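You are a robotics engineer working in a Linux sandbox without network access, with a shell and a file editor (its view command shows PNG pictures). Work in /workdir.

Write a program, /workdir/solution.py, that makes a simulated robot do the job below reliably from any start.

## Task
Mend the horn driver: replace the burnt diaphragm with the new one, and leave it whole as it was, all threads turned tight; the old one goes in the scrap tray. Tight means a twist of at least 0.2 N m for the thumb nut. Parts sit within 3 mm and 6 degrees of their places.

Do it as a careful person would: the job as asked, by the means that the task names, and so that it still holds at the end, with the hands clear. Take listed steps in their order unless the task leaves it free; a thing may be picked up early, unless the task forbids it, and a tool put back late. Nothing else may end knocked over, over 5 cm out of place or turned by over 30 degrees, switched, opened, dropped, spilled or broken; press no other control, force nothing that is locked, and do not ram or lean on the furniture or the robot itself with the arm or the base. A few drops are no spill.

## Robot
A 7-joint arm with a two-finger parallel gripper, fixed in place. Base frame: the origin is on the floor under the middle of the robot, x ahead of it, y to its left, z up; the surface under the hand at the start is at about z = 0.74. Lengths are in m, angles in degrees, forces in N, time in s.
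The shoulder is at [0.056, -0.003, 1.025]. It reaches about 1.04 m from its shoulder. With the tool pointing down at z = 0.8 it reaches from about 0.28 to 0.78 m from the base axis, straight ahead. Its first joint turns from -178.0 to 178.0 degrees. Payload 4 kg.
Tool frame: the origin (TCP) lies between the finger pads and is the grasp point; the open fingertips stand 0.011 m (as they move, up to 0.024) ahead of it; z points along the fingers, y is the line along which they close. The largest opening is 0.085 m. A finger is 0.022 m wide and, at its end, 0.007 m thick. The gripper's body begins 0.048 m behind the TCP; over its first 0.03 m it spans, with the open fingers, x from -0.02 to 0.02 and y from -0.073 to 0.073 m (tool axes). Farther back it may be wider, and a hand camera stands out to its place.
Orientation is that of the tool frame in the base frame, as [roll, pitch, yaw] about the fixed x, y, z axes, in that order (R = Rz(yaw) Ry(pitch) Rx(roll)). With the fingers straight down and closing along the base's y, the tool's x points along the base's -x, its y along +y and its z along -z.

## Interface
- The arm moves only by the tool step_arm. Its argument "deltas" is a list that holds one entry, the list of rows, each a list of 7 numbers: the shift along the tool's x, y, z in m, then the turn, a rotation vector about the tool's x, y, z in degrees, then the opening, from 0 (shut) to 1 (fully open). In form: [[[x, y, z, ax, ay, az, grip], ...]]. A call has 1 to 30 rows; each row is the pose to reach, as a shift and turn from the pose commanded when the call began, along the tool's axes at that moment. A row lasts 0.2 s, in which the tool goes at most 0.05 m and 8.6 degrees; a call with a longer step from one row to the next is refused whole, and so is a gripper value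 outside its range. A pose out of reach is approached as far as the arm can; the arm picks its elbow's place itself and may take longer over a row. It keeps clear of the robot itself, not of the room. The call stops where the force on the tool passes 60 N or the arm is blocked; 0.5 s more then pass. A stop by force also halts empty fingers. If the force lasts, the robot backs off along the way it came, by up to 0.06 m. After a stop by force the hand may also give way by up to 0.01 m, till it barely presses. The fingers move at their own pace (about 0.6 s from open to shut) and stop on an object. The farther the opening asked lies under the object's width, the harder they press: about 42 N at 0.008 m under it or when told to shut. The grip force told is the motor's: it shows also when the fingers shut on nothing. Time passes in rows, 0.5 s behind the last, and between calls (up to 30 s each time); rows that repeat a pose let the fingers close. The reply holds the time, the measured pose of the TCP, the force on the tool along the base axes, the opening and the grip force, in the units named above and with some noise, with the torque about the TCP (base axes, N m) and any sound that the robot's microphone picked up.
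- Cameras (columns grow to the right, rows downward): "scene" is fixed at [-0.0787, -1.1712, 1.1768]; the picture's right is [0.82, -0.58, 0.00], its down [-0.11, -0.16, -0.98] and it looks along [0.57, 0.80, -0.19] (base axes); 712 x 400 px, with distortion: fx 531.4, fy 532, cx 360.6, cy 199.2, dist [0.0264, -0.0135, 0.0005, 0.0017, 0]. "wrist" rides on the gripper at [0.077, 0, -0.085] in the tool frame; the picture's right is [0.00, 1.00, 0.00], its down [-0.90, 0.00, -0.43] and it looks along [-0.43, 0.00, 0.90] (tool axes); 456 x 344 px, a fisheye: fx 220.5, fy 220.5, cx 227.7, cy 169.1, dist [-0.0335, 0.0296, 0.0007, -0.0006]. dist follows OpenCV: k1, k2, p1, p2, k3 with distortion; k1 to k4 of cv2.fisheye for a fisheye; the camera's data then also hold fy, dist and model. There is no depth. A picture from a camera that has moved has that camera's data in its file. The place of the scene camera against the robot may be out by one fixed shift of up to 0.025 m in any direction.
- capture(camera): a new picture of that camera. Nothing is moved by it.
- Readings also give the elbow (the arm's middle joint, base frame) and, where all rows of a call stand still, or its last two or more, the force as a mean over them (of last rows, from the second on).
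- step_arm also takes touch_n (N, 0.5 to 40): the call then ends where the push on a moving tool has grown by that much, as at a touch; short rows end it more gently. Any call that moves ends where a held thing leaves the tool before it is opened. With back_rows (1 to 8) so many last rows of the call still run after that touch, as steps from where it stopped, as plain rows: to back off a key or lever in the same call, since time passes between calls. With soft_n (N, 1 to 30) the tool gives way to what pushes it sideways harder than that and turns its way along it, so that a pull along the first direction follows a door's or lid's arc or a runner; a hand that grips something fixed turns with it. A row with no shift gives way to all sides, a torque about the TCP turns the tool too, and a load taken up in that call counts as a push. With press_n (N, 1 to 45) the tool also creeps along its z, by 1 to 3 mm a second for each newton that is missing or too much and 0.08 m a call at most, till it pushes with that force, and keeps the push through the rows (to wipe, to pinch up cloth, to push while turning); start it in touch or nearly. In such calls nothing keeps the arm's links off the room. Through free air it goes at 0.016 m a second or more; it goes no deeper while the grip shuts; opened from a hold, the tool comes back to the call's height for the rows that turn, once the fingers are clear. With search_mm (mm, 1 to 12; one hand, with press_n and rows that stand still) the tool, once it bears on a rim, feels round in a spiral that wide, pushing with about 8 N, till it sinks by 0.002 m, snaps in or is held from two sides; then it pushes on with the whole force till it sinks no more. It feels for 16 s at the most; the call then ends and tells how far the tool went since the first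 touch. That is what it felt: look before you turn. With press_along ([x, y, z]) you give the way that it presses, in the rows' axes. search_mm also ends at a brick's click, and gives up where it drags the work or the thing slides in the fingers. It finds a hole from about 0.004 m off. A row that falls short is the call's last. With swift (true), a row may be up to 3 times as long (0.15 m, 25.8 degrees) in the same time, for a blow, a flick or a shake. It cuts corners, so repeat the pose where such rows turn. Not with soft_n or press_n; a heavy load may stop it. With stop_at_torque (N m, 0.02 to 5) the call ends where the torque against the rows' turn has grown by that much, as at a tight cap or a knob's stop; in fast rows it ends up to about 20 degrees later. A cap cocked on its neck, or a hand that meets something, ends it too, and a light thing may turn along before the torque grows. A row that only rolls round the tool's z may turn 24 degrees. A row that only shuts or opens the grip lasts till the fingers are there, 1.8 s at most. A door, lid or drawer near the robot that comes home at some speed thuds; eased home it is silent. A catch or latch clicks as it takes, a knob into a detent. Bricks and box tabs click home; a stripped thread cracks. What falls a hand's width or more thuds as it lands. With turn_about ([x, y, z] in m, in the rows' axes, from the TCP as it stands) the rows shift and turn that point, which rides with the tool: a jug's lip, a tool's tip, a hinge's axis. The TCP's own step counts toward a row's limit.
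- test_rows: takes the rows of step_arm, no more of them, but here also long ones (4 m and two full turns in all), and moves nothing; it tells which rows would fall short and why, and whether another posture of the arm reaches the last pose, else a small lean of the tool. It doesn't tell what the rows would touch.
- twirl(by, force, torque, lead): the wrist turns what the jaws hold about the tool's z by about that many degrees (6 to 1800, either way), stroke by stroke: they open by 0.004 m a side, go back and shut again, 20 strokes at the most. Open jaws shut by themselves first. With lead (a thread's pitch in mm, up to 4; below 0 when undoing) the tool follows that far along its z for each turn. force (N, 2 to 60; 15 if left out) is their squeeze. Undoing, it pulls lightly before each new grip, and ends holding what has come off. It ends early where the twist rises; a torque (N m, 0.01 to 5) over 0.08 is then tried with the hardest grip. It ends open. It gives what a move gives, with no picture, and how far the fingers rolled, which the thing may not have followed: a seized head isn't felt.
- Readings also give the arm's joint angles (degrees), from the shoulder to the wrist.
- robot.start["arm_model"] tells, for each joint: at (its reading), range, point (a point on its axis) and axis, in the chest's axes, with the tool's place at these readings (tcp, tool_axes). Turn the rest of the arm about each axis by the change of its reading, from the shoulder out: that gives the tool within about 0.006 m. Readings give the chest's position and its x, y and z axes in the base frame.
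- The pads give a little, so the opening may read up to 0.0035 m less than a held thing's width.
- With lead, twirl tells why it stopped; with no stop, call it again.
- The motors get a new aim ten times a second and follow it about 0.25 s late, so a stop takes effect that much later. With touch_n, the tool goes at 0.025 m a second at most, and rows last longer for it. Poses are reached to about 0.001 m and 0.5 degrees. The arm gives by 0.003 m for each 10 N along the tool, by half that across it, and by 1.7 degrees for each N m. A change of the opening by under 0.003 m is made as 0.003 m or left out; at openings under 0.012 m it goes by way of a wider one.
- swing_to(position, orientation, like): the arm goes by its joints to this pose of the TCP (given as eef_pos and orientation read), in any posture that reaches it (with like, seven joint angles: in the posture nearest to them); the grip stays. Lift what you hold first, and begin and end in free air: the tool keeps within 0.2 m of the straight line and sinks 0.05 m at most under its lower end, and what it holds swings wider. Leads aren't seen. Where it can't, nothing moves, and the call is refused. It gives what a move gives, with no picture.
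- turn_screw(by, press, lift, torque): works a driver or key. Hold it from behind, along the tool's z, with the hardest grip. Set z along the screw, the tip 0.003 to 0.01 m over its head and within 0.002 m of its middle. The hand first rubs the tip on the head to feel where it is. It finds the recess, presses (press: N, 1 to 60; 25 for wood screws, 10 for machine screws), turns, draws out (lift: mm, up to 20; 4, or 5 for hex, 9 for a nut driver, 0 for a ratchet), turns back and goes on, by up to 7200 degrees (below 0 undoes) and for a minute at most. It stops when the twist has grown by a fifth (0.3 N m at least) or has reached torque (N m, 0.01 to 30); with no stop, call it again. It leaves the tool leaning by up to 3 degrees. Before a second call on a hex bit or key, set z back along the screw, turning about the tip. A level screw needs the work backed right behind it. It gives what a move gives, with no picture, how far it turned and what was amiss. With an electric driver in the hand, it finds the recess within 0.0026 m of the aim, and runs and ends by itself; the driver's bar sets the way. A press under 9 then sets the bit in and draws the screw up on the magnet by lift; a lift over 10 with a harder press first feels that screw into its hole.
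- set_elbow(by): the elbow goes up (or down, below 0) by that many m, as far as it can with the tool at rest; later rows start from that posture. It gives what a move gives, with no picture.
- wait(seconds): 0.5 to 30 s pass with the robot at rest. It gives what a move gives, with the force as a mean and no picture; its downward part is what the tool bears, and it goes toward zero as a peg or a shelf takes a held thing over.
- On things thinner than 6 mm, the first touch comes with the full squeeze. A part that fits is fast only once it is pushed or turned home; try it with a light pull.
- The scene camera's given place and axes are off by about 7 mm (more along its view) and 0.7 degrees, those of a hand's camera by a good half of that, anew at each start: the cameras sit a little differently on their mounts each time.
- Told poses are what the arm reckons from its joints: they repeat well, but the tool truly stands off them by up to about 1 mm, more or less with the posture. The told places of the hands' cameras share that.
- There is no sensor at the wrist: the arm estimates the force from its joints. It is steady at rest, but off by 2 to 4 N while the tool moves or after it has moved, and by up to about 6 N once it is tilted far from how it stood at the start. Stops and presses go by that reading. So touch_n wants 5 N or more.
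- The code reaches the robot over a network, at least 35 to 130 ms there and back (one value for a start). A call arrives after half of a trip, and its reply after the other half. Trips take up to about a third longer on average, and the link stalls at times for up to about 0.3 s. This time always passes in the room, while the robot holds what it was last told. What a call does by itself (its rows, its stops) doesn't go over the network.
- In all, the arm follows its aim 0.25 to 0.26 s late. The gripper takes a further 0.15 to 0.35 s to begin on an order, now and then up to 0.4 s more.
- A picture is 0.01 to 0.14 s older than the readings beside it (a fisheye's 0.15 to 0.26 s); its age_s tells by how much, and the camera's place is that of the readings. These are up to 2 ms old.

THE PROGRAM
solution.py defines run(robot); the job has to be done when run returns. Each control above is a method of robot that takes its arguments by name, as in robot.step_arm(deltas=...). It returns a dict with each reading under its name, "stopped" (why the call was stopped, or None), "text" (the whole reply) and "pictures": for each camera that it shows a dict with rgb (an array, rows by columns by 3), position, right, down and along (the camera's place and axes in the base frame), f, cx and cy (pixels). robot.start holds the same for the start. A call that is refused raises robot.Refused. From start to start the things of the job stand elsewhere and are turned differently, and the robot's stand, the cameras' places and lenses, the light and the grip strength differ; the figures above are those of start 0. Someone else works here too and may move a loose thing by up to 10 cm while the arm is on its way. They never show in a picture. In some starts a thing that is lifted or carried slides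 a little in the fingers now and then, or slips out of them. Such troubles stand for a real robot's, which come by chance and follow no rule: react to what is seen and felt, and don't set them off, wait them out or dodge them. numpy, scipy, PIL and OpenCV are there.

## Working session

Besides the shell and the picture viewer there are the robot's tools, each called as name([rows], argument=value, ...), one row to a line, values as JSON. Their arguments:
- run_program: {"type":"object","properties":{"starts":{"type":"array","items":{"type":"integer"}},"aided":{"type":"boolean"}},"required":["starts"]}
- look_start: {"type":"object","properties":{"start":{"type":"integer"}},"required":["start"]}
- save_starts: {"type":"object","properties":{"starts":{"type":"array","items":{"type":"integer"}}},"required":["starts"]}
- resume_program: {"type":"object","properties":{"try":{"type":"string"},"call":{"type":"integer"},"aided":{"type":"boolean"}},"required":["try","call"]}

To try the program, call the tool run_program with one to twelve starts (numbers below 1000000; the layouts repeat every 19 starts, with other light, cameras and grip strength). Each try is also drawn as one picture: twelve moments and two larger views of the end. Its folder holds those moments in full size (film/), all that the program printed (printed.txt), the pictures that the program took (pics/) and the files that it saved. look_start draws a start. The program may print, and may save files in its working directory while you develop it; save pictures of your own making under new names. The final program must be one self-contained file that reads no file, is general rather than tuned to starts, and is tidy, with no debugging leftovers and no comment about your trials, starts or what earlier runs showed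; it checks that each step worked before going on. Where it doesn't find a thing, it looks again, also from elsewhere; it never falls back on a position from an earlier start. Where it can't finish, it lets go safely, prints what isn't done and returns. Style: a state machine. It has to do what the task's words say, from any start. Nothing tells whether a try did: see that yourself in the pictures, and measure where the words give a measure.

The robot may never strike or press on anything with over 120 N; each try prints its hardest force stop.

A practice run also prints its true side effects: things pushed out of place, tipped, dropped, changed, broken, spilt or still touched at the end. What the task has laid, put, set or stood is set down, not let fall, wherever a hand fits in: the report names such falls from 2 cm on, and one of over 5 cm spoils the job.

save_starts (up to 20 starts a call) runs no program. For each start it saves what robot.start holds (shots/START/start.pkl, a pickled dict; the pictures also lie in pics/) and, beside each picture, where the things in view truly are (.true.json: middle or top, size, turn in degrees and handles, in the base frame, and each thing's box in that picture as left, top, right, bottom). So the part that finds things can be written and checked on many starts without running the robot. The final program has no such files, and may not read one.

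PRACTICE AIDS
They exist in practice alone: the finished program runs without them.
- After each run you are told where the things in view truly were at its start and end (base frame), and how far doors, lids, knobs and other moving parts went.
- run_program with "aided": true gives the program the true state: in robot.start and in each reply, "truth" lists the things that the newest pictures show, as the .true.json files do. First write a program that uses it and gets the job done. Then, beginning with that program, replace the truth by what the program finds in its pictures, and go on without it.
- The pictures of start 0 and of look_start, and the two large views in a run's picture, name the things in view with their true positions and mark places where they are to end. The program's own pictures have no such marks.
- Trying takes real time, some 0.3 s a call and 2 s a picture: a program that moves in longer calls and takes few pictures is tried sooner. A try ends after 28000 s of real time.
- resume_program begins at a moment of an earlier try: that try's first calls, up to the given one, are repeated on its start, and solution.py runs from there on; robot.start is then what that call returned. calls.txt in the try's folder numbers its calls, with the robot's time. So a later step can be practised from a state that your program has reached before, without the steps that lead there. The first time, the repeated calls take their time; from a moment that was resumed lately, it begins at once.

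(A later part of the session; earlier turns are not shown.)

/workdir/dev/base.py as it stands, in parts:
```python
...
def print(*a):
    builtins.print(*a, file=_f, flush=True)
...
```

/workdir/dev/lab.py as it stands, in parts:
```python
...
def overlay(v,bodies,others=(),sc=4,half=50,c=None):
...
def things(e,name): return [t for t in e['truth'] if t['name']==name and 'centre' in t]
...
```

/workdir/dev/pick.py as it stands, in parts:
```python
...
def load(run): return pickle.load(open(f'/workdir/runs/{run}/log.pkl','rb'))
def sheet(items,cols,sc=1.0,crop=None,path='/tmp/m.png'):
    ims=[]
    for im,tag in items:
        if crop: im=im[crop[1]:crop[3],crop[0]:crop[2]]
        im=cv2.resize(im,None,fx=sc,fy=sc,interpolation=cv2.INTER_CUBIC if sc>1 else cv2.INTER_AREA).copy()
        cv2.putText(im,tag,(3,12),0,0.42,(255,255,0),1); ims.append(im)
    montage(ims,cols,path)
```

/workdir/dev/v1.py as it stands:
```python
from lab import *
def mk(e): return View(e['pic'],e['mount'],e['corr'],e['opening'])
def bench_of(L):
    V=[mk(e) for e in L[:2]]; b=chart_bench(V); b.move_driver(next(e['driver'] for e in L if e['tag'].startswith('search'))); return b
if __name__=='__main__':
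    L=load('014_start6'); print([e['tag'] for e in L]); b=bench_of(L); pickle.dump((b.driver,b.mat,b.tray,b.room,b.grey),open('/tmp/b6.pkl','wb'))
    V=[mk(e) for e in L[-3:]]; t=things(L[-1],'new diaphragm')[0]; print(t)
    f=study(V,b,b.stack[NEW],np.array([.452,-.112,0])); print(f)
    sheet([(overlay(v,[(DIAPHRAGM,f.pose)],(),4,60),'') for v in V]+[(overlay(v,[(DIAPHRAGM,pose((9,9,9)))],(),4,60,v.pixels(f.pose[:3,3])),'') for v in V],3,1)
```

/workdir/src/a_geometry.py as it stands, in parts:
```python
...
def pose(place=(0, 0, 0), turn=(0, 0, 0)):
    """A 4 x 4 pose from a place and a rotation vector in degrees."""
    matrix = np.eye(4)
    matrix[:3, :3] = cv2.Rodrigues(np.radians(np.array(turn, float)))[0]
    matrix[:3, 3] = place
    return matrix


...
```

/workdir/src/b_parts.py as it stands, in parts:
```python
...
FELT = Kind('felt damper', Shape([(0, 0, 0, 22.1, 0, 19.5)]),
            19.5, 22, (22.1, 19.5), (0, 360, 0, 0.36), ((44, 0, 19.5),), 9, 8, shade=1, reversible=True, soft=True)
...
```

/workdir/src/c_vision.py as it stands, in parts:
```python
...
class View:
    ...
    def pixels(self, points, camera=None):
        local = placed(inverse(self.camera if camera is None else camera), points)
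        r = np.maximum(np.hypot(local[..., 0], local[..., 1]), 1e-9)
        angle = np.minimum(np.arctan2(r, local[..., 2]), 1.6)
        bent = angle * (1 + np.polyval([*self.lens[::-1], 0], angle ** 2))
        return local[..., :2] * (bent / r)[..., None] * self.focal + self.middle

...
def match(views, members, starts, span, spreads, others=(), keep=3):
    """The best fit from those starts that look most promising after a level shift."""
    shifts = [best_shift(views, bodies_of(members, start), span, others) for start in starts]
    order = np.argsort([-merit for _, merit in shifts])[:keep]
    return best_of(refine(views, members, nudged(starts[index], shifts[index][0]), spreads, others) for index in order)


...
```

run_program(starts=[46,48,49,50,51,53,56,71,57,61,63,58], aided=true)

```text
start 46: the program ran to its end; ended at 1751 s after 681 calls; force stops 0; side effects: none; picture: runs/016_start46/film.png
truly, at the start (base frame, m): driver magnet middle [0.5, 0.239, 0.803], turned -49.0 degrees; new diaphragm middle [0.461, -0.006, 0.76], turned -10.0 degrees; cork gasket middle [0.5, 0.239, 0.817], turned -49.0 degrees; clamp ring middle [0.5, 0.239, 0.829], turned -49.0 degrees; back cover middle [0.511, 0.249, 0.851], turned -49.0 degrees; thumb nut middle [0.545, 0.278, 0.859], turned -49.0 degrees; thumb nut middle [0.443, 0.259, 0.859], turned -49.0 degrees; thumb nut middle [0.511, 0.18, 0.859], turned -49.0 degrees; burnt diaphragm middle [0.5, 0.239, 0.816], turned -49.0 degrees; scrap tray top [0.651, -0.171, 0.752], turned -87.0 degrees
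truly, at the end (base frame, m): driver magnet middle [0.5, 0.239, 0.803], turned -49.0 degrees; new diaphragm middle [0.501, 0.239, 0.816], turned 5.0 degrees; cork gasket middle [0.5, 0.24, 0.817], turned -53.0 degrees; clamp ring middle [0.501, 0.24, 0.829], turned -167.0 degrees; back cover middle [0.513, 0.249, 0.851], turned -49.0 degrees; thumb nut middle [0.546, 0.279, 0.859], turned 168.0 degrees; thumb nut middle [0.444, 0.259, 0.859], turned 58.0 degrees; thumb nut middle [0.512, 0.18, 0.859], turned -7.0 degrees; burnt diaphragm middle [0.652, -0.17, 0.764], turned -68.0 degrees; scrap tray top [0.652, -0.171, 0.752], turned -87.0 degrees; grey bench mat middle [0.583, 0.146, 0.744], turned -87.0 degrees
The driver is mended.

start 48: the program ran to its end; ended at 795 s after 256 calls; force stops 1, the hardest at 60 N; side effects: none; picture: runs/016_start48/film.png
truly, at the start (base frame, m): driver magnet middle [0.581, 0.256, 0.803], turned -135.0 degrees; new diaphragm middle [0.454, -0.025, 0.76], turned 42.0 degrees; cork gasket middle [0.581, 0.256, 0.817], turned -135.0 degrees; clamp ring middle [0.581, 0.256, 0.829], turned -135.0 degrees; back cover middle [0.591, 0.245, 0.851], turned -135.0 degrees; thumb nut middle [0.623, 0.213, 0.859], turned -135.0 degrees; thumb nut middle [0.596, 0.314, 0.859], turned -135.0 degrees; thumb nut middle [0.523, 0.24, 0.859], turned -135.0 degrees; burnt diaphragm middle [0.581, 0.256, 0.816], turned -135.0 degrees; scrap tray top [0.641, -0.165, 0.752], turned -89.0 degrees
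truly, at the end (base frame, m): driver magnet middle [0.58, 0.256, 0.803], turned -135.0 degrees; new diaphragm middle [0.454, -0.025, 0.76], turned 42.0 degrees; cork gasket middle [0.656, 0.117, 0.752], turned -135.0 degrees; clamp ring middle [0.5, 0.44, 0.756], turned -134.0 degrees; felt damper middle [0.525, 0.079, 0.758], turned -135.0 degrees; back cover middle [0.331, 0.37, 0.752], turned -134.0 degrees; thumb nut middle [0.583, 0.116, 0.762], turned -67.0 degrees; thumb nut middle [0.488, 0.356, 0.762], turned -51.0 degrees; thumb nut middle [0.5, 0.14, 0.762], turned -67.0 degrees; burnt diaphragm middle [0.581, 0.256, 0.816], turned -135.0 degrees; scrap tray top [0.641, -0.165, 0.752], turned -89.0 degrees; grey bench mat middle [0.585, 0.154, 0.744], turned -89.0 degrees; yellow duster middle [0.882, 0.419, 0.758], its own corners [[0.931, 0.53, 0.744], [0.894, 0.438, 0.741], [0.824, 0.302, 0.741], [0.779, 0.348, 0.742]], 20% lying open
The driver is not mended: there is no room to take the burnt diaphragm.
Not done: the burnt diaphragm in the scrap tray.
Not done: the new diaphragm in its seat.
Not done: the cork gasket in its seat.
Not done: the clamp ring in its seat.
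Not done: the felt damper in its seat.
Not done: the back cover in its seat.
Not done: the thumb nut in its seat.
Not done: the thumb nut in its seat.
Not done: the thumb nut in its seat.

start 49: the program ran to its end; ended at 1655 s after 638 calls; force stops 0; side effects: none; picture: runs/016_start49/film.png
truly, at the start (base frame, m): driver magnet middle [0.621, 0.098, 0.803], turned -52.0 degrees; new diaphragm middle [0.565, -0.138, 0.76], turned -153.0 degrees; cork gasket middle [0.621, 0.098, 0.817], turned -52.0 degrees; clamp ring middle [0.621, 0.098, 0.829], turned -52.0 degrees; back cover middle [0.633, 0.108, 0.851], turned -52.0 degrees; thumb nut middle [0.668, 0.135, 0.859], turned -52.0 degrees; thumb nut middle [0.565, 0.121, 0.859], turned -52.0 degrees; thumb nut middle [0.63, 0.039, 0.859], turned -52.0 degrees; burnt diaphragm middle [0.621, 0.098, 0.816], turned -52.0 degrees; scrap tray top [0.665, -0.28, 0.752], turned -90.0 degrees
truly, at the end (base frame, m): driver magnet middle [0.621, 0.098, 0.803], turned -52.0 degrees; new diaphragm middle [0.62, 0.098, 0.816], turned -138.0 degrees; cork gasket middle [0.621, 0.098, 0.817], turned -50.0 degrees; clamp ring middle [0.621, 0.098, 0.829], turned -51.0 degrees; felt damper middle [0.621, 0.098, 0.84], turned -108.0 degrees; back cover middle [0.613, 0.256, 0.76], turned 88.0 degrees; thumb nut middle [0.523, 0.232, 0.759], turned -120.0 degrees; thumb nut middle [0.5, 0.164, 0.762], turned 27.0 degrees; thumb nut middle [0.62, -0.006, 0.762], turned 37.0 degrees; burnt diaphragm middle [0.655, -0.278, 0.764], turned -134.0 degrees; scrap tray top [0.663, -0.279, 0.752], turned -91.0 degrees; grey bench mat middle [0.615, 0.04, 0.744], turned -90.0 degrees;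 yellow duster middle [0.882, 0.319, 0.758], its own corners [[0.931, 0.43, 0.744], [0.894, 0.338, 0.741], [0.824, 0.202, 0.741], [0.779, 0.248, 0.742]], 20% lying open
The driver is not mended: there is no room to take the back cover.
Not done: the back cover in its seat.
Not done: the thumb nut in its seat.
Not done: the thumb nut in its seat.
Not done: the thumb nut in its seat.

start 50: the program ran to its end; ended at 1419 s after 574 calls; force stops 0; side effects: none; picture: runs/016_start50/film.png
truly, at the start (base frame, m): driver magnet middle [0.63, 0.027, 0.803], turned -133.0 degrees; new diaphragm middle [0.496, -0.245, 0.76], turned 38.0 degrees; cork gasket middle [0.63, 0.027, 0.817], turned -133.0 degrees; clamp ring middle [0.63, 0.027, 0.829], turned -133.0 degrees; back cover middle [0.641, 0.016, 0.851], turned -133.0 degrees; thumb nut middle [0.673, -0.014, 0.859], turned -133.0 degrees; thumb nut middle [0.643, 0.085, 0.859], turned -133.0 degrees; thumb nut middle [0.572, 0.009, 0.859], turned -133.0 degrees; burnt diaphragm middle [0.63, 0.027, 0.816], turned -133.0 degrees; scrap tray top [0.665, -0.38, 0.752], turned -90.0 degrees
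truly, at the end (base frame, m): driver magnet middle [0.63, 0.026, 0.803], turned -133.0 degrees; new diaphragm middle [0.631, 0.026, 0.816], turned 13.0 degrees; cork gasket middle [0.632, 0.027, 0.817], turned -112.0 degrees; clamp ring middle [0.631, 0.027, 0.829], turned -134.0 degrees; felt damper middle [0.629, 0.026, 0.844], turned -125.0 degrees; back cover middle [0.648, 0.268, 0.76], turned -125.0 degrees; thumb nut middle [0.621, -0.111, 0.762], turned -74.0 degrees; thumb nut middle [0.617, 0.145, 0.759], turned 16.0 degrees; thumb nut middle [0.499, -0.004, 0.762], turned -74.0 degrees; burnt diaphragm middle [0.653, -0.38, 0.764], turned -161.0 degrees; scrap tray top [0.665, -0.38, 0.752], turned -90.0 degrees; grey bench mat middle [0.615, -0.06, 0.744], turned -90.0 degrees; yellow duster middle [0.882, 0.219, 0.758], its own corners [[0.931, 0.33, 0.744], [0.893, 0.239, 0.741], [0.824, 0.102, 0.741], [0.779, 0.148, 0.742]], 20% lying open; scrap tray middle [0.665, -0.38, 0.76], turned -90.0 degrees
The driver is not mended: the felt damper is not to be found.
Not done: the felt damper in its seat.
Not done: the back cover in its seat.
Not done: the thumb nut in its seat.
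Not done: the thumb nut in its seat.
Not done: the thumb nut in its seat.

start 51: the program ran to its end; ended at 1329 s after 436 calls; force stops 0; side effects: none; picture: runs/016_start51/film.png
truly, at the start (base frame, m): driver magnet middle [0.576, 0.196, 0.803], turned -44.0 degrees; new diaphragm middle [0.557, -0.043, 0.76], turned -38.0 degrees; cork gasket middle [0.576, 0.196, 0.817], turned -44.0 degrees; clamp ring middle [0.576, 0.196, 0.829], turned -44.0 degrees; back cover middle [0.587, 0.207, 0.851], turned -44.0 degrees; thumb nut middle [0.618, 0.239, 0.859], turned -44.0 degrees; thumb nut middle [0.518, 0.211, 0.859], turned -44.0 degrees; thumb nut middle [0.593, 0.138, 0.859], turned -44.0 degrees; burnt diaphragm middle [0.576, 0.196, 0.816], turned -44.0 degrees; scrap tray top [0.665, -0.18, 0.752], turned -90.0 degrees; grey bench mat middle [0.615, 0.14, 0.744], turned -90.0 degrees; scrap tray middle [0.665, -0.18, 0.76], turned -90.0 degrees
truly, at the end (base frame, m): driver magnet middle [0.577, 0.197, 0.803], turned -44.0 degrees; new diaphragm middle [0.557, -0.043, 0.76], turned -38.0 degrees; cork gasket middle [0.577, 0.197, 0.817], turned -44.0 degrees; clamp ring middle [0.577, 0.197, 0.829], turned -44.0 degrees; felt damper middle [0.576, 0.169, 0.848], turned -49.0 degrees; back cover middle [0.363, 0.298, 0.752], turned -24.0 degrees; thumb nut middle [0.522, 0.312, 0.762], turned 59.0 degrees; thumb nut middle [0.503, 0.08, 0.762], turned 19.0 degrees; thumb nut middle [0.617, 0.08, 0.762], turned 53.0 degrees; burnt diaphragm middle [0.577, 0.197, 0.816], turned -44.0 degrees; scrap tray top [0.665, -0.18, 0.752], turned -90.0 degrees; grey bench mat middle [0.615, 0.14, 0.744], turned -90.0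 degrees; yellow duster middle [0.882, 0.419, 0.758], its own corners [[0.931, 0.53, 0.744], [0.893, 0.439, 0.741], [0.824, 0.302, 0.741], [0.779, 0.348, 0.742]], 20% lying open
The driver is not mended: there is no room to take the felt damper.
Not done: the felt damper on the bench.
Not done: the clamp ring on the bench.
Not done: the cork gasket on the bench.
Not done: the burnt diaphragm in the scrap tray.
Not done: the new diaphragm in its seat.
Not done: the cork gasket in its seat.
Not done: the clamp ring in its seat.
Not done: the felt damper in its seat.
Not done: the back cover in its seat.
Not done: the thumb nut in its seat.
Not done: the thumb nut in its seat.
Not done: the thumb nut in its seat.

start 53: the program ran to its end; ended at 1514 s after 681 calls; force stops 0; side effects: none; picture: runs/016_start53/film.png
truly, at the start (base frame, m): driver magnet middle [0.61, 0.115, 0.803], turned -96.0 degrees; new diaphragm middle [0.466, -0.18, 0.76], turned 68.0 degrees; cork gasket middle [0.61, 0.115, 0.817], turned -96.0 degrees; clamp ring middle [0.61, 0.115, 0.829], turned -96.0 degrees; back cover middle [0.625, 0.114, 0.851], turned -96.0 degrees; thumb nut middle [0.67, 0.109, 0.859], turned -96.0 degrees; thumb nut middle [0.586, 0.17, 0.859], turned -96.0 degrees; thumb nut middle [0.575, 0.066, 0.859], turned -96.0 degrees; burnt diaphragm middle [0.61, 0.115, 0.816], turned -96.0 degrees; scrap tray top [0.661, -0.316, 0.752], turned -90.0 degrees
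truly, at the end (base frame, m): driver magnet middle [0.611, 0.115, 0.803], turned -96.0 degrees; new diaphragm middle [0.611, 0.115, 0.816], turned 65.0 degrees; cork gasket middle [0.611, 0.116, 0.817], turned -122.0 degrees; clamp ring middle [0.612, 0.115, 0.829], turned 155.0 degrees; back cover middle [0.626, 0.113, 0.851], turned -96.0 degrees; thumb nut middle [0.671, 0.109, 0.859], turned -55.0 degrees; thumb nut middle [0.586, 0.17, 0.859], turned -77.0 degrees; thumb nut middle [0.576, 0.066, 0.859], turned -87.0 degrees; burnt diaphragm middle [0.655, -0.316, 0.764], turned 113.0 degrees; scrap tray top [0.661, -0.316, 0.752], turned -90.0 degrees; grey bench mat middle [0.611, 0.004, 0.744], turned -90.0 degrees; yellow duster middle [0.882, 0.269, 0.758], its own corners [[0.931, 0.38, 0.744], [0.894, 0.288, 0.741], [0.824, 0.152, 0.741], [0.779, 0.198, 0.742]], 20% lying open
The driver is mended.

start 56: the program ran to its end; ended at 1639 s after 639 calls; force stops 0; side effects: none; picture: runs/016_start56/film.png
truly, at the start (base frame, m): driver magnet middle [0.622, 0.148, 0.803], turned -129.0 degrees; new diaphragm middle [0.474, -0.125, 0.76], turned 120.0 degrees; cork gasket middle [0.622, 0.148, 0.817], turned -129.0 degrees; clamp ring middle [0.622, 0.148, 0.829], turned -129.0 degrees; back cover middle [0.634, 0.138, 0.851], turned -129.0 degrees; thumb nut middle [0.669, 0.11, 0.859], turned -129.0 degrees; thumb nut middle [0.631, 0.207, 0.859], turned -129.0 degrees; thumb nut middle [0.566, 0.126, 0.859], turned -129.0 degrees; burnt diaphragm middle [0.622, 0.148, 0.816], turned -129.0 degrees; scrap tray top [0.653, -0.255, 0.752], turned -89.0 degrees
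truly, at the end (base frame, m): driver magnet middle [0.624, 0.149, 0.803], turned -129.0 degrees; new diaphragm middle [0.624, 0.149, 0.816], turned 102.0 degrees; cork gasket middle [0.623, 0.15, 0.817], turned -132.0 degrees; clamp ring middle [0.624, 0.149, 0.829], turned -129.0 degrees; back cover middle [0.637, 0.14, 0.851], turned -129.0 degrees; thumb nut middle [0.671, 0.111, 0.859], turned -88.0 degrees; thumb nut middle [0.633, 0.208, 0.859], turned -71.0 degrees; thumb nut middle [0.568, 0.127, 0.859], turned -166.0 degrees; burnt diaphragm middle [0.657, -0.253, 0.764], turned -123.0 degrees; scrap tray top [0.654, -0.254, 0.752], turned -89.0 degrees; grey bench mat middle [0.599, 0.065, 0.744], turned -89.0 degrees; yellow duster middle [0.882, 0.319, 0.758], its own corners [[0.931, 0.43, 0.744], [0.893, 0.339, 0.741], [0.824, 0.202, 0.741], [0.779, 0.248, 0.742]], 20% lying open
The driver is mended.

start 71: the program ran to its end; ended at 1423 s after 559 calls; force stops 0; side effects: none; picture: runs/016_start71/film.png
truly, at the start (base frame, m): driver magnet middle [0.713, 0.003, 0.803], turned -110.0 degrees; new diaphragm middle [0.573, -0.154, 0.76], turned 131.0 degrees; cork gasket middle [0.713, 0.003, 0.817], turned -110.0 degrees; clamp ring middle [0.713, 0.003, 0.829], turned -110.0 degrees; back cover middle [0.727, -0.002, 0.851], turned -110.0 degrees; thumb nut middle [0.769, -0.017, 0.859], turned -110.0 degrees; thumb nut middle [0.702, 0.062, 0.859], turned -110.0 degrees; thumb nut middle [0.667, -0.036, 0.859], turned -110.0 degrees; burnt diaphragm middle [0.713, 0.003, 0.816], turned -110.0 degrees; scrap tray top [0.687, -0.343, 0.752], turned -90.0 degrees
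truly, at the end (base frame, m): driver magnet middle [0.714, 0.003, 0.803], turned -109.0 degrees; new diaphragm middle [0.714, 0.003, 0.816], turned 133.0 degrees; cork gasket middle [0.715, 0.002, 0.817], turned 121.0 degrees; clamp ring middle [0.715, 0.003, 0.829], turned -104.0 degrees; back cover middle [0.728, -0.002, 0.851], turned -109.0 degrees; thumb nut middle [0.771, -0.017, 0.859], turned -78.0 degrees; thumb nut middle [0.703, 0.062, 0.859], turned -42.0 degrees; thumb nut middle [0.669, -0.036, 0.859], turned -75.0 degrees; burnt diaphragm middle [0.678, -0.343, 0.764], turned 34.0 degrees; scrap tray top [0.687, -0.343, 0.752], turned -90.0 degrees; grey bench mat middle [0.635, -0.024, 0.744], turned -90.0 degrees; yellow duster middle [0.932, 0.269, 0.758], its own corners [[0.981, 0.38, 0.744], [0.944, 0.288, 0.741], [0.874, 0.152, 0.741], [0.829, 0.198, 0.742]], 20% lying open; scrap tray middle [0.687, -0.343, 0.76], turned -90.0 degrees; driver leaflet middle [0.937, -0.326, 0.873], turned -91.0 degrees
The driver is mended.

start 57: the program ran to its end; ended at 1044 s after 410 calls; force stops 1, the hardest at 60 N; side effects: none; picture: runs/016_start57/film.png
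truly, at the start (base frame, m): driver magnet middle [0.607, 0.003, 0.803], turned -118.0 degrees; new diaphragm middle [0.53, -0.19, 0.76], turned -107.0 degrees; cork gasket middle [0.607, 0.003, 0.817], turned -118.0 degrees; clamp ring middle [0.607, 0.003, 0.829], turned -118.0 degrees; back cover middle [0.621, -0.004, 0.851], turned -118.0 degrees; thumb nut middle [0.66, -0.025, 0.859], turned -118.0 degrees; thumb nut middle [0.605, 0.063, 0.859], turned -118.0 degrees; thumb nut middle [0.556, -0.029, 0.859], turned -118.0 degrees; burnt diaphragm middle [0.607, 0.003, 0.816], turned -118.0 degrees; scrap tray top [0.715, -0.33, 0.752], turned -90.0 degrees
truly, at the end (base frame, m): driver magnet middle [0.607, 0.003, 0.803], turned -118.0 degrees; new diaphragm middle [0.607, 0.002, 0.816], turned -137.0 degrees; cork gasket middle [0.607, 0.002, 0.817], turned -99.0 degrees; clamp ring middle [0.607, 0.002, 0.829], turned -112.0 degrees; felt damper middle [0.606, 0.003, 0.84], turned -128.0 degrees; back cover middle [0.72, 0.089, 0.76], turned 3.0 degrees; thumb nut middle [0.669, -0.146, 0.762], turned 97.0 degrees; thumb nut middle [0.575, 0.109, 0.762], turned -1.0 degrees; thumb nut middle [0.557, -0.106, 0.762], turned -35.0 degrees; burnt diaphragm middle [0.716, -0.332, 0.764], turned 151.0 degrees; scrap tray top [0.715, -0.33, 0.752], turned -90.0 degrees; grey bench mat middle [0.665, -0.01, 0.744], turned -90.0 degrees; yellow duster middle [0.932, 0.269, 0.758], its own corners [[0.981, 0.38, 0.744], [0.944, 0.288, 0.741], [0.874, 0.152, 0.741], [0.829, 0.198, 0.742]], 20% lying open
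The driver is not mended: there is no room to take the back cover.
Not done: the back cover in its seat.
Not done: the thumb nut in its seat.
Not done: the thumb nut in its seat.
Not done: the thumb nut in its seat.

start 61: the program ran to its end; ended at 2088 s after 779 calls; force stops 0; side effects: none; picture: runs/016_start61/film.png
truly, at the start (base frame, m): driver magnet middle [0.666, 0.19, 0.803], turned -145.0 degrees; new diaphragm middle [0.559, -0.099, 0.76], turned 132.0 degrees; cork gasket middle [0.666, 0.19, 0.817], turned -145.0 degrees; clamp ring middle [0.666, 0.19, 0.829], turned -145.0 degrees; back cover middle [0.675, 0.177, 0.851], turned -145.0 degrees; thumb nut middle [0.701, 0.141, 0.859], turned -145.0 degrees; thumb nut middle [0.691, 0.244, 0.859], turned -145.0 degrees; thumb nut middle [0.606, 0.184, 0.859], turned -145.0 degrees; burnt diaphragm middle [0.666, 0.19, 0.816], turned -145.0 degrees; scrap tray top [0.752, -0.27, 0.752], turned -90.0 degrees
truly, at the end (base frame, m): driver magnet middle [0.668, 0.19, 0.803], turned -145.0 degrees; new diaphragm middle [0.669, 0.19, 0.816], turned -173.0 degrees; cork gasket middle [0.67, 0.19, 0.817], turned -121.0 degrees; clamp ring middle [0.669, 0.189, 0.829], turned -164.0 degrees; back cover middle [0.678, 0.177, 0.851], turned -145.0 degrees; thumb nut middle [0.703, 0.141, 0.859], turned -128.0 degrees; thumb nut middle [0.693, 0.244, 0.859], turned -77.0 degrees; thumb nut middle [0.609, 0.184, 0.859], turned -42.0 degrees; burnt diaphragm middle [0.754, -0.271, 0.764], turned 122.0 degrees; scrap tray top [0.752, -0.27, 0.752], turned -90.0 degrees; grey bench mat middle [0.702, 0.05, 0.744], turned -90.0 degrees; yellow duster middle [0.982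, 0.319, 0.758], its own corners [[1.031, 0.43, 0.744], [0.994, 0.338, 0.741], [0.924, 0.202, 0.741], [0.879, 0.248, 0.742]], 20% lying open
The driver is mended.

start 63: the program ran to its end; ended at 5243 s after 1248 calls; force stops 0; side effects: none; picture: runs/016_start63/film.png
truly, at the start (base frame, m): driver magnet middle [0.635, 0.072, 0.803], turned -105.0 degrees; new diaphragm middle [0.448, -0.112, 0.759], turned -132.0 degrees; cork gasket middle [0.635, 0.072, 0.817], turned -105.0 degrees; clamp ring middle [0.635, 0.072, 0.829], turned -105.0 degrees; back cover middle [0.65, 0.068, 0.851], turned -105.0 degrees; thumb nut middle [0.693, 0.056, 0.859], turned -105.0 degrees; thumb nut middle [0.62, 0.13, 0.859], turned -105.0 degrees; thumb nut middle [0.593, 0.029, 0.859], turned -105.0 degrees; burnt diaphragm middle [0.635, 0.072, 0.816], turned -105.0 degrees; scrap tray top [0.665, -0.28, 0.752], turned -90.0 degrees
truly, at the end (base frame, m): driver magnet middle [0.636, 0.071, 0.803], turned -105.0 degrees; new diaphragm middle [0.636, 0.07, 0.816], turned -123.0 degrees; cork gasket middle [0.635, 0.07, 0.817], turned -125.0 degrees; clamp ring middle [0.636, 0.07, 0.829], turned -105.0 degrees; felt damper middle [0.636, 0.069, 0.84], turned -126.0 degrees; back cover middle [0.639, 0.134, 0.834], turned -70.0 degrees; thumb nut middle [0.619, -0.064, 0.762], turned -42.0 degrees; thumb nut middle [0.605, 0.168, 0.762], turned 6.0 degrees; thumb nut middle [0.513, 0.019, 0.762], turned -38.0 degrees; burnt diaphragm middle [0.668, -0.28, 0.764], turned 150.0 degrees; scrap tray top [0.665, -0.28, 0.752], turned -90.0 degrees; driver leaflet middle [0.903, -0.448, 0.873], turned -90.0 degrees; scrap tray middle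 [0.665, -0.28, 0.76], turned -90.0 degrees
The driver is not mended: the arm does not get to where it has to.
Not done: the back cover in its seat.
Not done: the thumb nut in its seat.
Not done: the thumb nut in its seat.
Not done: the thumb nut in its seat.

start 58: the program ran to its end; ended at 3363 s after 915 calls; force stops 17, the hardest at 83 N; side effects: none; picture: runs/016_start58/film.png
truly, at the start (base frame, m): driver magnet middle [0.575, -0.024, 0.803], turned -105.0 degrees; new diaphragm middle [0.54, -0.18, 0.76], turned -90.0 degrees; cork gasket middle [0.575, -0.024, 0.817], turned -105.0 degrees; clamp ring middle [0.575, -0.024, 0.829], turned -105.0 degrees; back cover middle [0.589, -0.028, 0.851], turned -105.0 degrees; thumb nut middle [0.633, -0.04, 0.859], turned -105.0 degrees; thumb nut middle [0.559, 0.033, 0.859], turned -105.0 degrees; thumb nut middle [0.532, -0.067, 0.859], turned -105.0 degrees; burnt diaphragm middle [0.575, -0.024, 0.816], turned -105.0 degrees; scrap tray top [0.665, -0.33, 0.752], turned -90.0 degrees
truly, at the end (base frame, m): driver magnet middle [0.575, -0.025, 0.803], turned -105.0 degrees; clamp ring middle [0.575, -0.024, 0.829], turned -114.0 degrees; felt damper middle [0.576, -0.023, 0.84], turned -123.0 degrees; back cover middle [0.526, -0.066, 0.85], turned -32.0 degrees; thumb nut middle [0.619, 0.159, 0.762], turned -99.0 degrees; thumb nut middle [0.526, 0.104, 0.762], turned -22.0 degrees; thumb nut middle [0.608, -0.208, 0.762], turned 102.0 degrees; burnt diaphragm middle [0.655, -0.33, 0.764], turned -1.0 degrees; scrap tray top [0.665, -0.33, 0.752], turned -90.0 degrees; driver leaflet middle [0.904, -0.387, 0.873], turned -90.0 degrees; scrap tray middle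 [0.665, -0.33, 0.76], turned -90.0 degrees; grey bench mat middle [0.615, -0.01, 0.744], turned -90.0 degrees
The driver is not mended: the arm does not get to where it has to.
Not done: the back cover in its seat.
Not done: the thumb nut in its seat.
Not done: the thumb nut in its seat.
Not done: the thumb nut in its seat.
```

```bash
cd /workdir; cat > dev/drops.py <<'E'
import sys,re,glob
# one line per search: what was found
for f in sorted(glob.glob(f'/workdir/runs/{sys.argv[1]}_*/out.txt')):
    run=f.split('/')[-2][9:]; out=[]
    for l in open(f):
        if 'INJECTED' in l: out.append('\n  '+l.split('DROP ')[1].split(' [')[0].split()[-1]+':')
        m=re.match(r'\s+p(\d+) study ([\d.]+) (?:err \[([^\]]+)\] tilt ([\d.]+)/(\d+))?',l)
        if m and out:
            e=max(abs(float(x)) for x in m[3].split()) if m[3] else -1
            out.append(f'[p{m[1]} {m[2]} e{e:.0f} t{float(m[4] or 0):.0f}/{m[5]}]')
        if 'SETBACK' in l and out and 'slipped' not in l: out.append('<'+re.sub(r'the (thumb nut|back cover|felt damper|cork gasket|clamp ring|\w+ diaphragm) ?','',l.split('SETBACK ')[1].split(' |')[0])[:14]+'>')
        if 'Traceback' in l: out.append('TRACEBACK')
        if l.startswith('END'): out.append('\n  '+l.strip())
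    print(run,' '.join(x[:420] for x in ' '.join(out).split('\n ') ).replace('  ','\n  ') if 0 else '\n'.join(x[:330] for x in ' '.join(out).split('\n')))
E
python dev/drops.py 016
```

```text
46 
  nut: [p16 0.76 e1 t0/0] 
  nut: [p26 0.79 e1 t0/0] 
  damper: [p38 0.14 e150 t0/90] [p41 0.49 e49 t0/90] [p45 0.18 e249 t0/90] [p48 0.20 e12 t0/90] [p52 0.23 e148 t0/90] [p55 0.20 e-1 t0/None] [p59 0.21 e202 t0/90] [p62 0.03 e-1 t0/None] [p66 0.16 e236 t0/90] [p69 0.03 e-1 t0/None] [p73 0.10 e-1 t0/None] [p76 0.20 e190 t0/90] <there is no ro> [p80 0.22 e12 t0/90] [p83 0.54 e48 t0
  diaphragm: [p110 0.66 e1 t24/23] <has moved> <is not where i> [p128 0.75 e0 t0/0] 
  ring: [p140 0.76 e2 t1/180] 
  damper: [p152 0.64 e0 t0/180] 
  nut: [p169 0.68 e1 t71/72] 
  nut: [p188 0.80 e0 t0/0] 
  END 681 1750.9 3531 left 0
48 
  cover: [p29 0.62 e1 t6/5] <there is no ro> <the arm does n> <the arm does n> [p51 0.22 e304 t89/0] [p54 0.66 e1 t0/0] <there is no ro> [p63 0.65 e7 t10/0] <there is no ro> [p67 0.67 e7 t10/0] <there is no ro> [p71 0.68 e7 t8/0] 
  END 256 794.6 1849 left 9 there is no room to take the burnt diaphragm
49 
  nut: [p16 0.65 e1 t71/72] 
  nut: [p31 0.78 e1 t0/0] 
  cover: <the arm does n> [p41 0.65 e1 t0/0] <the fingers do> 
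  ring: [p55 0.65 e1 t28/29] 
  diaphragm: [p72 0.61 e1 t0/0] <the fingers do> 
  damper: [p102 0.19 e25 t68/24] [p105 0.36 e5 t0/24] [p109 0.17 e47 t0/24] [p112 0.17 e-1 t0/None] [p116 0.18 e46 t0/24] [p119 0.20 e38 t0/24] [p123 0.23 e116 t93/24] [p126 0.15 e61 t0/24] [p130 0.17 e65 t0/24] [p133 0.17 e-1 t0/None] [p137 0.18 e18 t0/24] [p140 0.12 e40 t0/24] <is not to be f> [p144 0.20 e25 t68/24] [p147 0.38
  cover: [p202 0.63 e32 t180/180] <there is no ro> [p206 0.19 e413 t0/180] [p209 0.63 e32 t180/180] <there is no ro> [p213 0.20 e414 t0/180] [p216 0.63 e32 t180/180] <there is no ro> 
  END 638 1654.6 3198 left 4 there is no room to take the back cover
50 
  nut: [p16 0.11 e215 t180/0] [p19 0.78 e2 t1/0] 
  cover: [p34 0.61 e3 t20/19] 
  damper: [p46 0.70 e1 t0/0] 
  diaphragm: [p68 0.64 e1 t1/0] <the fingers do> <the fingers do> [p80 0.67 e1 t0/0] 
  diaphragm: [p93 0.62 e1 t11/10] 
  damper: [p115 0.18 e47 t0/21] [p118 0.31 e4 t0/21] [p122 0.13 e42 t0/21] [p125 0.17 e56 t0/21] [p129 0.18 e48 t0/21] [p132 0.28 e-1 t0/None] [p136 0.16 e47 t0/21] [p139 0.18 e-1 t0/None] [p143 0.13 e46 t0/21] [p146 0.11 e-1 t0/None] [p150 0.11 e46 t0/21] [p153 0.12 e50 t0/21] <is not to be f> [p157 0.22 e36 t94/21] [p160 0.34 
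  END 574 1418.8 2707 left 5 the felt damper is not to be found
51 
  nut: [p16 0.70 e1 t0/0] 
  nut: [p26 0.80 e1 t0/0] 
  damper: [p38 0.26 e31 t87/0] [p41 0.21 e35 t0/0] [p45 0.14 e61 t0/0] [p48 0.18 e48 t0/0] [p52 0.18 e54 t0/0] [p55 0.47 e213 t0/0] [p59 0.09 e94 t0/0] [p62 0.07 e-1 t0/None] [p69 0.26 e199 t72/0] [p73 0.17 e-1 t0/None] [p76 0.15 e-1 t0/None] <there is no ro> [p80 0.49 e-1 t0/None] [p83 0.23 e40 t77/0] [p87 0.12 e91 t0/0] [p90 0
  END 436 1328.6 2687 left 12 there is no room to take the felt damper
53 
  nut: [p16 0.72 e0 t0/0] 
  damper: [p36 0.67 e1 t1/0] 
  ring: [p48 0.78 e1 t0/180] 
  diaphragm: [p60 0.72 e0 t0/0] 
  diaphragm: [p73 0.69 e0 t0/0] 
  gasket: [p85 0.77 e1 t0/0] 
  ring: [p97 0.77 e0 t0/180] 
  damper: [p109 0.55 e0 t0/0] 
  nut: [p128 0.64 e1 t89/90] 
  nut: [p179 0.14 e126 t180/0] [p182 0.69 e1 t2/0] 
  END 681 1514.4 2993 left 0
56 
  nut: [p20 0.72 e1 t0/0] 
  nut: [p26 0.76 e1 t0/0] 
  cover: [p37 0.61 e4 t21/21] 
  diaphragm: [p64 0.59 e1 t13/11] 
  diaphragm: [p78 0.55 e2 t19/20] 
  damper: [p101 0.69 e1 t0/0] 
  nut: [p119 0.77 e0 t0/0] 
  nut: [p133 0.68 e1 t180/180] [p141 0.61 e1 t90/90] [p153 0.73 e0 t0/0] 
  nut: [p168 0.18 e200 t63/0] [p171 0.76 e1 t0/0] 
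  END 639 1639.0 3227 left 0
57 
  nut: [p16 0.65 e1 t0/0] 
  nut: [p22 0.70 e0 t0/0] 
  nut: [p28 0.59 e2 t74/71] 
  damper: [p45 0.74 e0 t0/0] 
  ring: [p52 0.55 e0 t44/42] 
  ring: [p86 0.62 e1 t32/29] 
  cover: [p103 0.53 e30 t180/180] <there is no ro> <the arm does n> [p113 0.54 e30 t180/180] <there is no ro> [p117 0.14 e545 t0/180] [p120 0.57 e30 t180/180] <there is no ro> 
  END 410 1043.7 2140 left 4 there is no room to take the back cover
58 
  nut: [p20 0.69 e1 t71/72] 
  nut: [p31 0.63 e1 t89/90] 
  ring: [p53 0.75 e1 t0/0] 
  gasket: [p60 0.80 e1 t0/0] 
  diaphragm: [p73 0.66 e1 t12/11] 
  gasket: [p86 0.82 e2 t0/180] <there is no ro> [p90 0.83 e1 t1/180] 
  damper: [p112 0.76 e0 t0/0] 
  cover: [p124 0.34 e14 t60/68] [p127 0.35 e19 t61/68] <the arm does n> [p132 0.16 e34 t180/68] [p135 0.32 e16 t61/68] [p139 0.16 e34 t180/68] <the arm does n> [p143 0.15 e34 t0/68] [p146 0.21 e22 t39/68] <the arm does n> [p151 0.18 e34 t180/68] [p154 0.21 e21 t43/68] <the arm does n> [p159 0.16 e34 t180/68] [p162 0.16 e34 t0/68
  END 915 3363.0 5888 left 4 the arm does not get to where it has to
61 
  nut: [p16 0.70 e2 t6/0] <has moved> 
  nut: [p29 0.64 e1 t0/0] 
  nut: [p35 0.68 e0 t0/0] 
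  gasket: [p57 0.60 e1 t0/0] 
  diaphragm: [p70 0.43 e11 t141/43] [p78 0.41 e12 t137/43] <is not where i> [p83 0.41 e12 t139/43] <is not where i> [p93 0.40 e11 t141/43] [p101 0.41 e12 t137/43] <is not where i> [p106 0.41 e12 t141/43] [p114 0.38 e12 t137/43] <is not where i> [p119 0.40 e12 t140/43] [p127 0.37 e13 t137/43] <is not where i> [p132 0.42 e11 t139/
  ring: [p180 0.72 e1 t0/0] 
  damper: [p192 0.54 e0 t0/0] 
  nut: [p227 0.56 e1 t71/71] 
  END 779 2087.9 4103 left 0
63 
  nut: [p16 0.78 e1 t0/0] 
  cover: [p31 0.11 e64 t0/0] [p34 0.63 e2 t0/0] 
  damper: [p41 0.77 e1 t0/0] 
  gasket: [p53 0.14 e222 t0/27] [p56 0.67 e1 t27/27] 
  diaphragm: [p75 0.41 e10 t120/58] [p78 0.51 e0 t58/58] [p85 0.54 e0 t58/58] [p103 0.77 e0 t0/0] 
  cover: [p125 0.18 e19 t180/68] [p128 0.18 e19 t180/68] [p132 0.18 e18 t0/68] <the arm does n> [p136 0.18 e18 t0/68] [p139 0.17 e9 t47/68] [p143 0.17 e18 t0/68] [p146 0.24 e9 t39/68] <the arm does n> [p151 0.18 e18 t0/68] [p158 0.19 e18 t0/68] [p161 0.17 e18 t0/68] [p165 0.16 e18 t0/68] <the arm does n> [p169 0.18 e18 t0/68] [p
  END 1248 5243.3 9204 left 4 the arm does not get to where it has to
71 
  nut: [p24 0.29 e280 t78/0] [p27 0.63 e2 t4/0] 
  ring: [p49 0.76 e1 t0/0] 
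  diaphragm: [p66 0.67 e1 t39/39] 
  diaphragm: [p79 0.69 e1 t0/0] 
  gasket: [p91 0.78 e1 t0/180] 
  nut: [p125 0.81 e1 t8/0] 
  nut: [p139 0.27 e207 t98/0] [p142 0.65 e1 t0/0] 
  END 559 1422.7 2850 left 0
```

```bash
cd /workdir/dev; cat > v9.py <<'E'
from v1 import *
ims=[]
for run,name,idx in eval(sys.argv[1]):
    L=load(run)
    for i in idx:
        v=mk(L[i]); ts=things(L[i],name) or things(L[idx[0]],name); t=ts[0]
        ims.append((overlay(v,[(FELT.shape,pose((9,9,9)))],(),float(sys.argv[2]),int(sys.argv[3]),v.pixels(np.array(t['centre']))),f'{run} {i}'))
    print(run,t)
sheet(ims,int(sys.argv[4]),1)
E
python v9.py "[('016_start46','felt damper',(35,46,47,48)),('016_start49','felt damper',(99,103,104,105)),('016_start50','felt damper',(112,116,117,118)),('016_start51','felt damper',(35,39,40,41))]" 2 75 4
```

```text
016_start46 {'name': 'felt damper', 'centre': [0.452, 0.042, 0.77], 'size': [0.044, 0.044, 0.02], 'yaw': -109.0, 'tilt': 90, 'foot_top_z': [0.744, 0.796]}
016_start49 {'name': 'felt damper', 'centre': [0.617, 0.092, 0.846], 'size': [0.044, 0.044, 0.02], 'yaw': -71.0, 'tilt': 24, 'foot_top_z': [0.824, 0.868]}
016_start50 {'name': 'felt damper', 'centre': [0.629, 0.026, 0.844], 'size': [0.044, 0.044, 0.02], 'yaw': -125.0, 'tilt': 21, 'foot_top_z': [0.823, 0.864]}
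016_start51 {'name': 'felt damper', 'centre': [0.576, 0.169, 0.848], 'size': [0.044, 0.044, 0.02], 'yaw': -49.0, 'tilt': 0, 'foot_top_z': [0.838, 0.857]}
```

View /tmp/m.png

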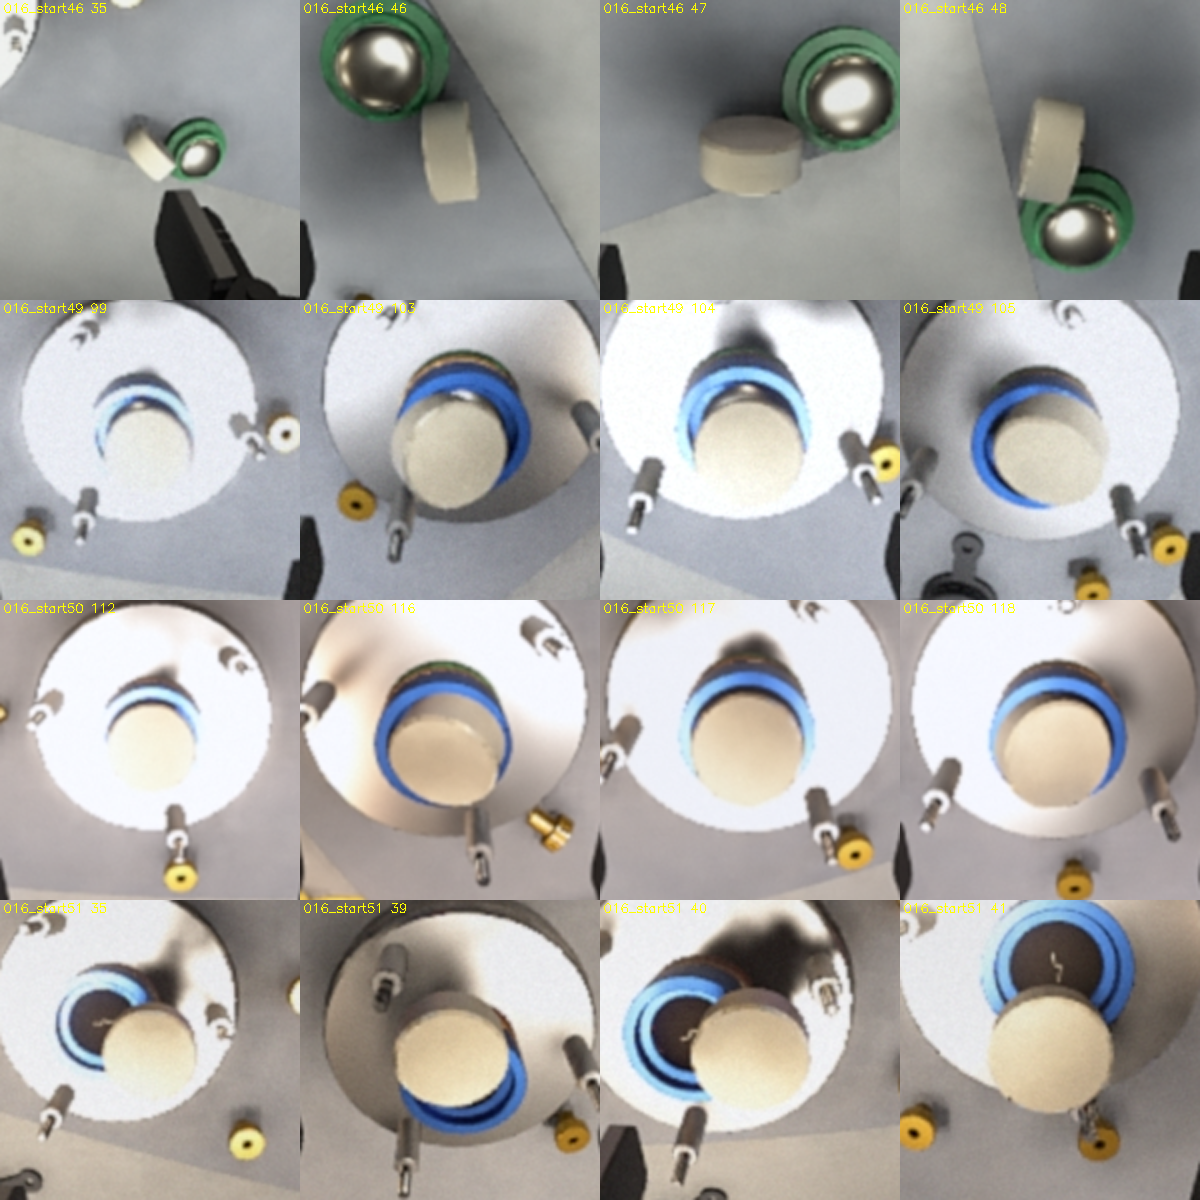

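```bash
cd /workdir/dev; python v9.py "[('016_start49','back cover',(199,200,201,202)),('016_start58','back cover',(121,122,123,124)),('016_start63','back cover',(122,123,124,125)),('016_start61','new diaphragm',(67,68,69,70))]" 1.5 100 4; cd ..; grep -B3 -A22 'INJECTED DROP back' runs/016_start48/out.txt | cut -c1-230 | head -40; grep -A12 'INJECTED DROP back' runs/016_start58/out.txt | cut -c1-230
```

```text
016_start49 {'name': 'back cover', 'centre': [0.613, 0.256, 0.76], 'size': [0.127, 0.114, 0.024], 'yaw': 88.0, 'tilt': 180, 'foot_top_z': [0.748, 0.772]}
016_start58 {'name': 'back cover', 'centre': [0.526, -0.066, 0.85], 'size': [0.127, 0.114, 0.024], 'yaw': -32.0, 'tilt': 68, 'foot_top_z': [0.773, 0.928]}
016_start63 {'name': 'back cover', 'centre': [0.639, 0.134, 0.834], 'size': [0.127, 0.114, 0.024], 'yaw': -70.0, 'tilt': 68, 'foot_top_z': [0.758, 0.91]}
016_start61 {'name': 'new diaphragm', 'centre': [0.636, 0.09, 0.776], 'size': [0.058, 0.057, 0.025], 'yaw': 161.0, 'tilt': 43, 'foot_top_z': [0.748, 0.805]}
    p25 fit_held 0.57 err [ 0.5  0.3 -0.4] tilt 0.0/0 yaw 0.4 hold [-1.  0. 29.] open 54.1 
SET_DOWN BACK COVER (HAND) call 121 t 394 real 817
    >> 123 step_arm {'heard': 'thud'} None [12.4, 55.9, -64.4, 96.6, 55.3, 65.1, 72.2]
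  INJECTED DROP back cover [378.9 351.9 828.9] from driver 222.4 gripping False
  SETBACK the back cover has slipped out | at [378.9 351.9 828.9] [165.3   0.1   0.2] [12.2, 55.9, -64.5, 96.6, 55.2, 65.1, 72.3] 
SEARCH BACK COVER (LOST) call 125 t 401 real 827
    p29 study 0.62 err [-0.7 -0.  -0.6] tilt 5.5/5 yaw -0.5 hint [402. 340.] cpu 18
LOCATE BACK COVER (ASTRAY) call 135 t 421 real 878
    grasp w 54.0 open 68.0 rest 0 at [401.8 338.6 774.4] tw 76 [ 0.1 -5.5] cpu 0
    p30 fit_lying 0.60 err [-0.2 -0.  -0.6] tilt 5.5/5 yaw -0.5 
TAKE BACK COVER (ASTRAY) call 137 t 441 real 896
    p31 fit_lying 0.57 err [-0.2 -0.3 -0.6] tilt 5.5/5 yaw -0.9 
    p32 fit_held 0.54 err [ 0.6 -0.3 -0.8] tilt 5.4/5 yaw -0.6 hold [-0.1  0.2 28. ] open 53.2 
SET_DOWN BACK COVER (HAND) call 143 t 449 real 915
    p33 fit_held 0.57 err [-0.1 -0.9  0.2] tilt 0.4/0 yaw -0.6 hold [-0.2  0.2 28. ] open 53.2 
    touch 0.6 lateral [-0.3  0.4] at [319.8 380.  767.4] tw 65 [0.1 0. ] [24.4, 55.5, -52.0, 102.3, 55.7, 51.8, 18.4]
    p34 fit_lying 0.63 err [-0.1 -0.1 -0.6] tilt 0.0/0 yaw -0.5 
LOCATE FELT DAMPER (SEAT) call 150 t 461 real 939
    grasp w 44.0 open 58.0 rest 0 at [579.8 256.4 860.7] tw 94 [0. 0.] cpu 0
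    p35 fit_driver 0.68 err [-0.3 -0.7 -0.6] yaw 0.0 
    p35 fit_lying 0.79 err [-0.5 -0.4 -0.4] tilt 0.0/0 
TAKE FELT DAMPER (SEAT) call 152 t 465 real 945
    p36 fit_lying 0.70 err [ 0.1  0.2 -0.4] tilt 0.0/0 
    p37 fit_held 0.56 err [-0.9 -0.3 -1.4] tilt 0.1/0 hold [ 0.7 -0.  31.1] open 36.4 
SET_DOWN FELT DAMPER (HAND) call 158 t 472 real 961
    p38 fit_held 0.55 err [-1.4  0.9  4.3] tilt 3.2/0 hold [ 1.2 -0.1 26.1] open 36.4 
  INJECTED DROP back cover [556.  -36.5 899.1] from driver 22.5 gripping False
  SETBACK the back cover has slipped out | at [556.  -36.5 899.1] [-134.5    0.2    0.1] [16.1, 35.9, 33.4, 89.7, -22.0, 61.1, -111.4] 
SEARCH BACK COVER (LOST) call 418 t 950 real 1910
    p124 study 0.34 err [ 10.4   5.5 -13.8] tilt 60.2/68 yaw 35.6 hint [506. -86.] cpu 32
    p127 study 0.35 err [ 10.3   4.7 -19. ] tilt 61.0/68 yaw 39.4 hint [556.  -36.5] cpu 33
    >> 437 step_arm {'stops so far': '1, the hardest at 60 N'} stopped in row 17: the force on the tool passed its limit at 60 N (the readings are from after the stop); the commanded pose is now the measured one [-13.1, 60.1, -13.
  SETBACK the arm does not get to where it has to | at [ 885.8 -126.5  904.7] [ 73.4  -5.3 -32.6] [-13.1, 60.1, -13.4, 44.2, 16.3, 43.9, 74.7] stopped in row 17: the force on the tool passed its limit at 60 N (the readings are fro
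SEARCH BACK COVER (LOST) call 437 t 1045 real 2163
    >> 438 step_arm {'stops so far': '1, the hardest at 60 N'} None [-12.7, 58.5, -14.2, 37.4, 15.5, 52.4, 76.3]
    >> 439 step_arm {'stops so far': '1, the hardest at 60 N'} None [-12.7, 58.5, -14.2, 37.4, 15.5, 52.3, 76.3]
    >> 440 step_arm {'stops so far': '1, the hardest at 60 N'} None [-4.0, 29.0, 0.8, 82.3, -0.5, 68.6, 1.1]
    >> 442 step_arm {'stops so far': '1, the hardest at 60 N'} None [-28.6, 30.1, -25.9, 94.7, 14.7, 58.8, 107.0]
    >> 444 step_arm {'stops so far': '1, the hardest at 60 N'} None [-11.9, 27.2, -0.8, 95.7, 0.2, 57.1, 19.9]
```

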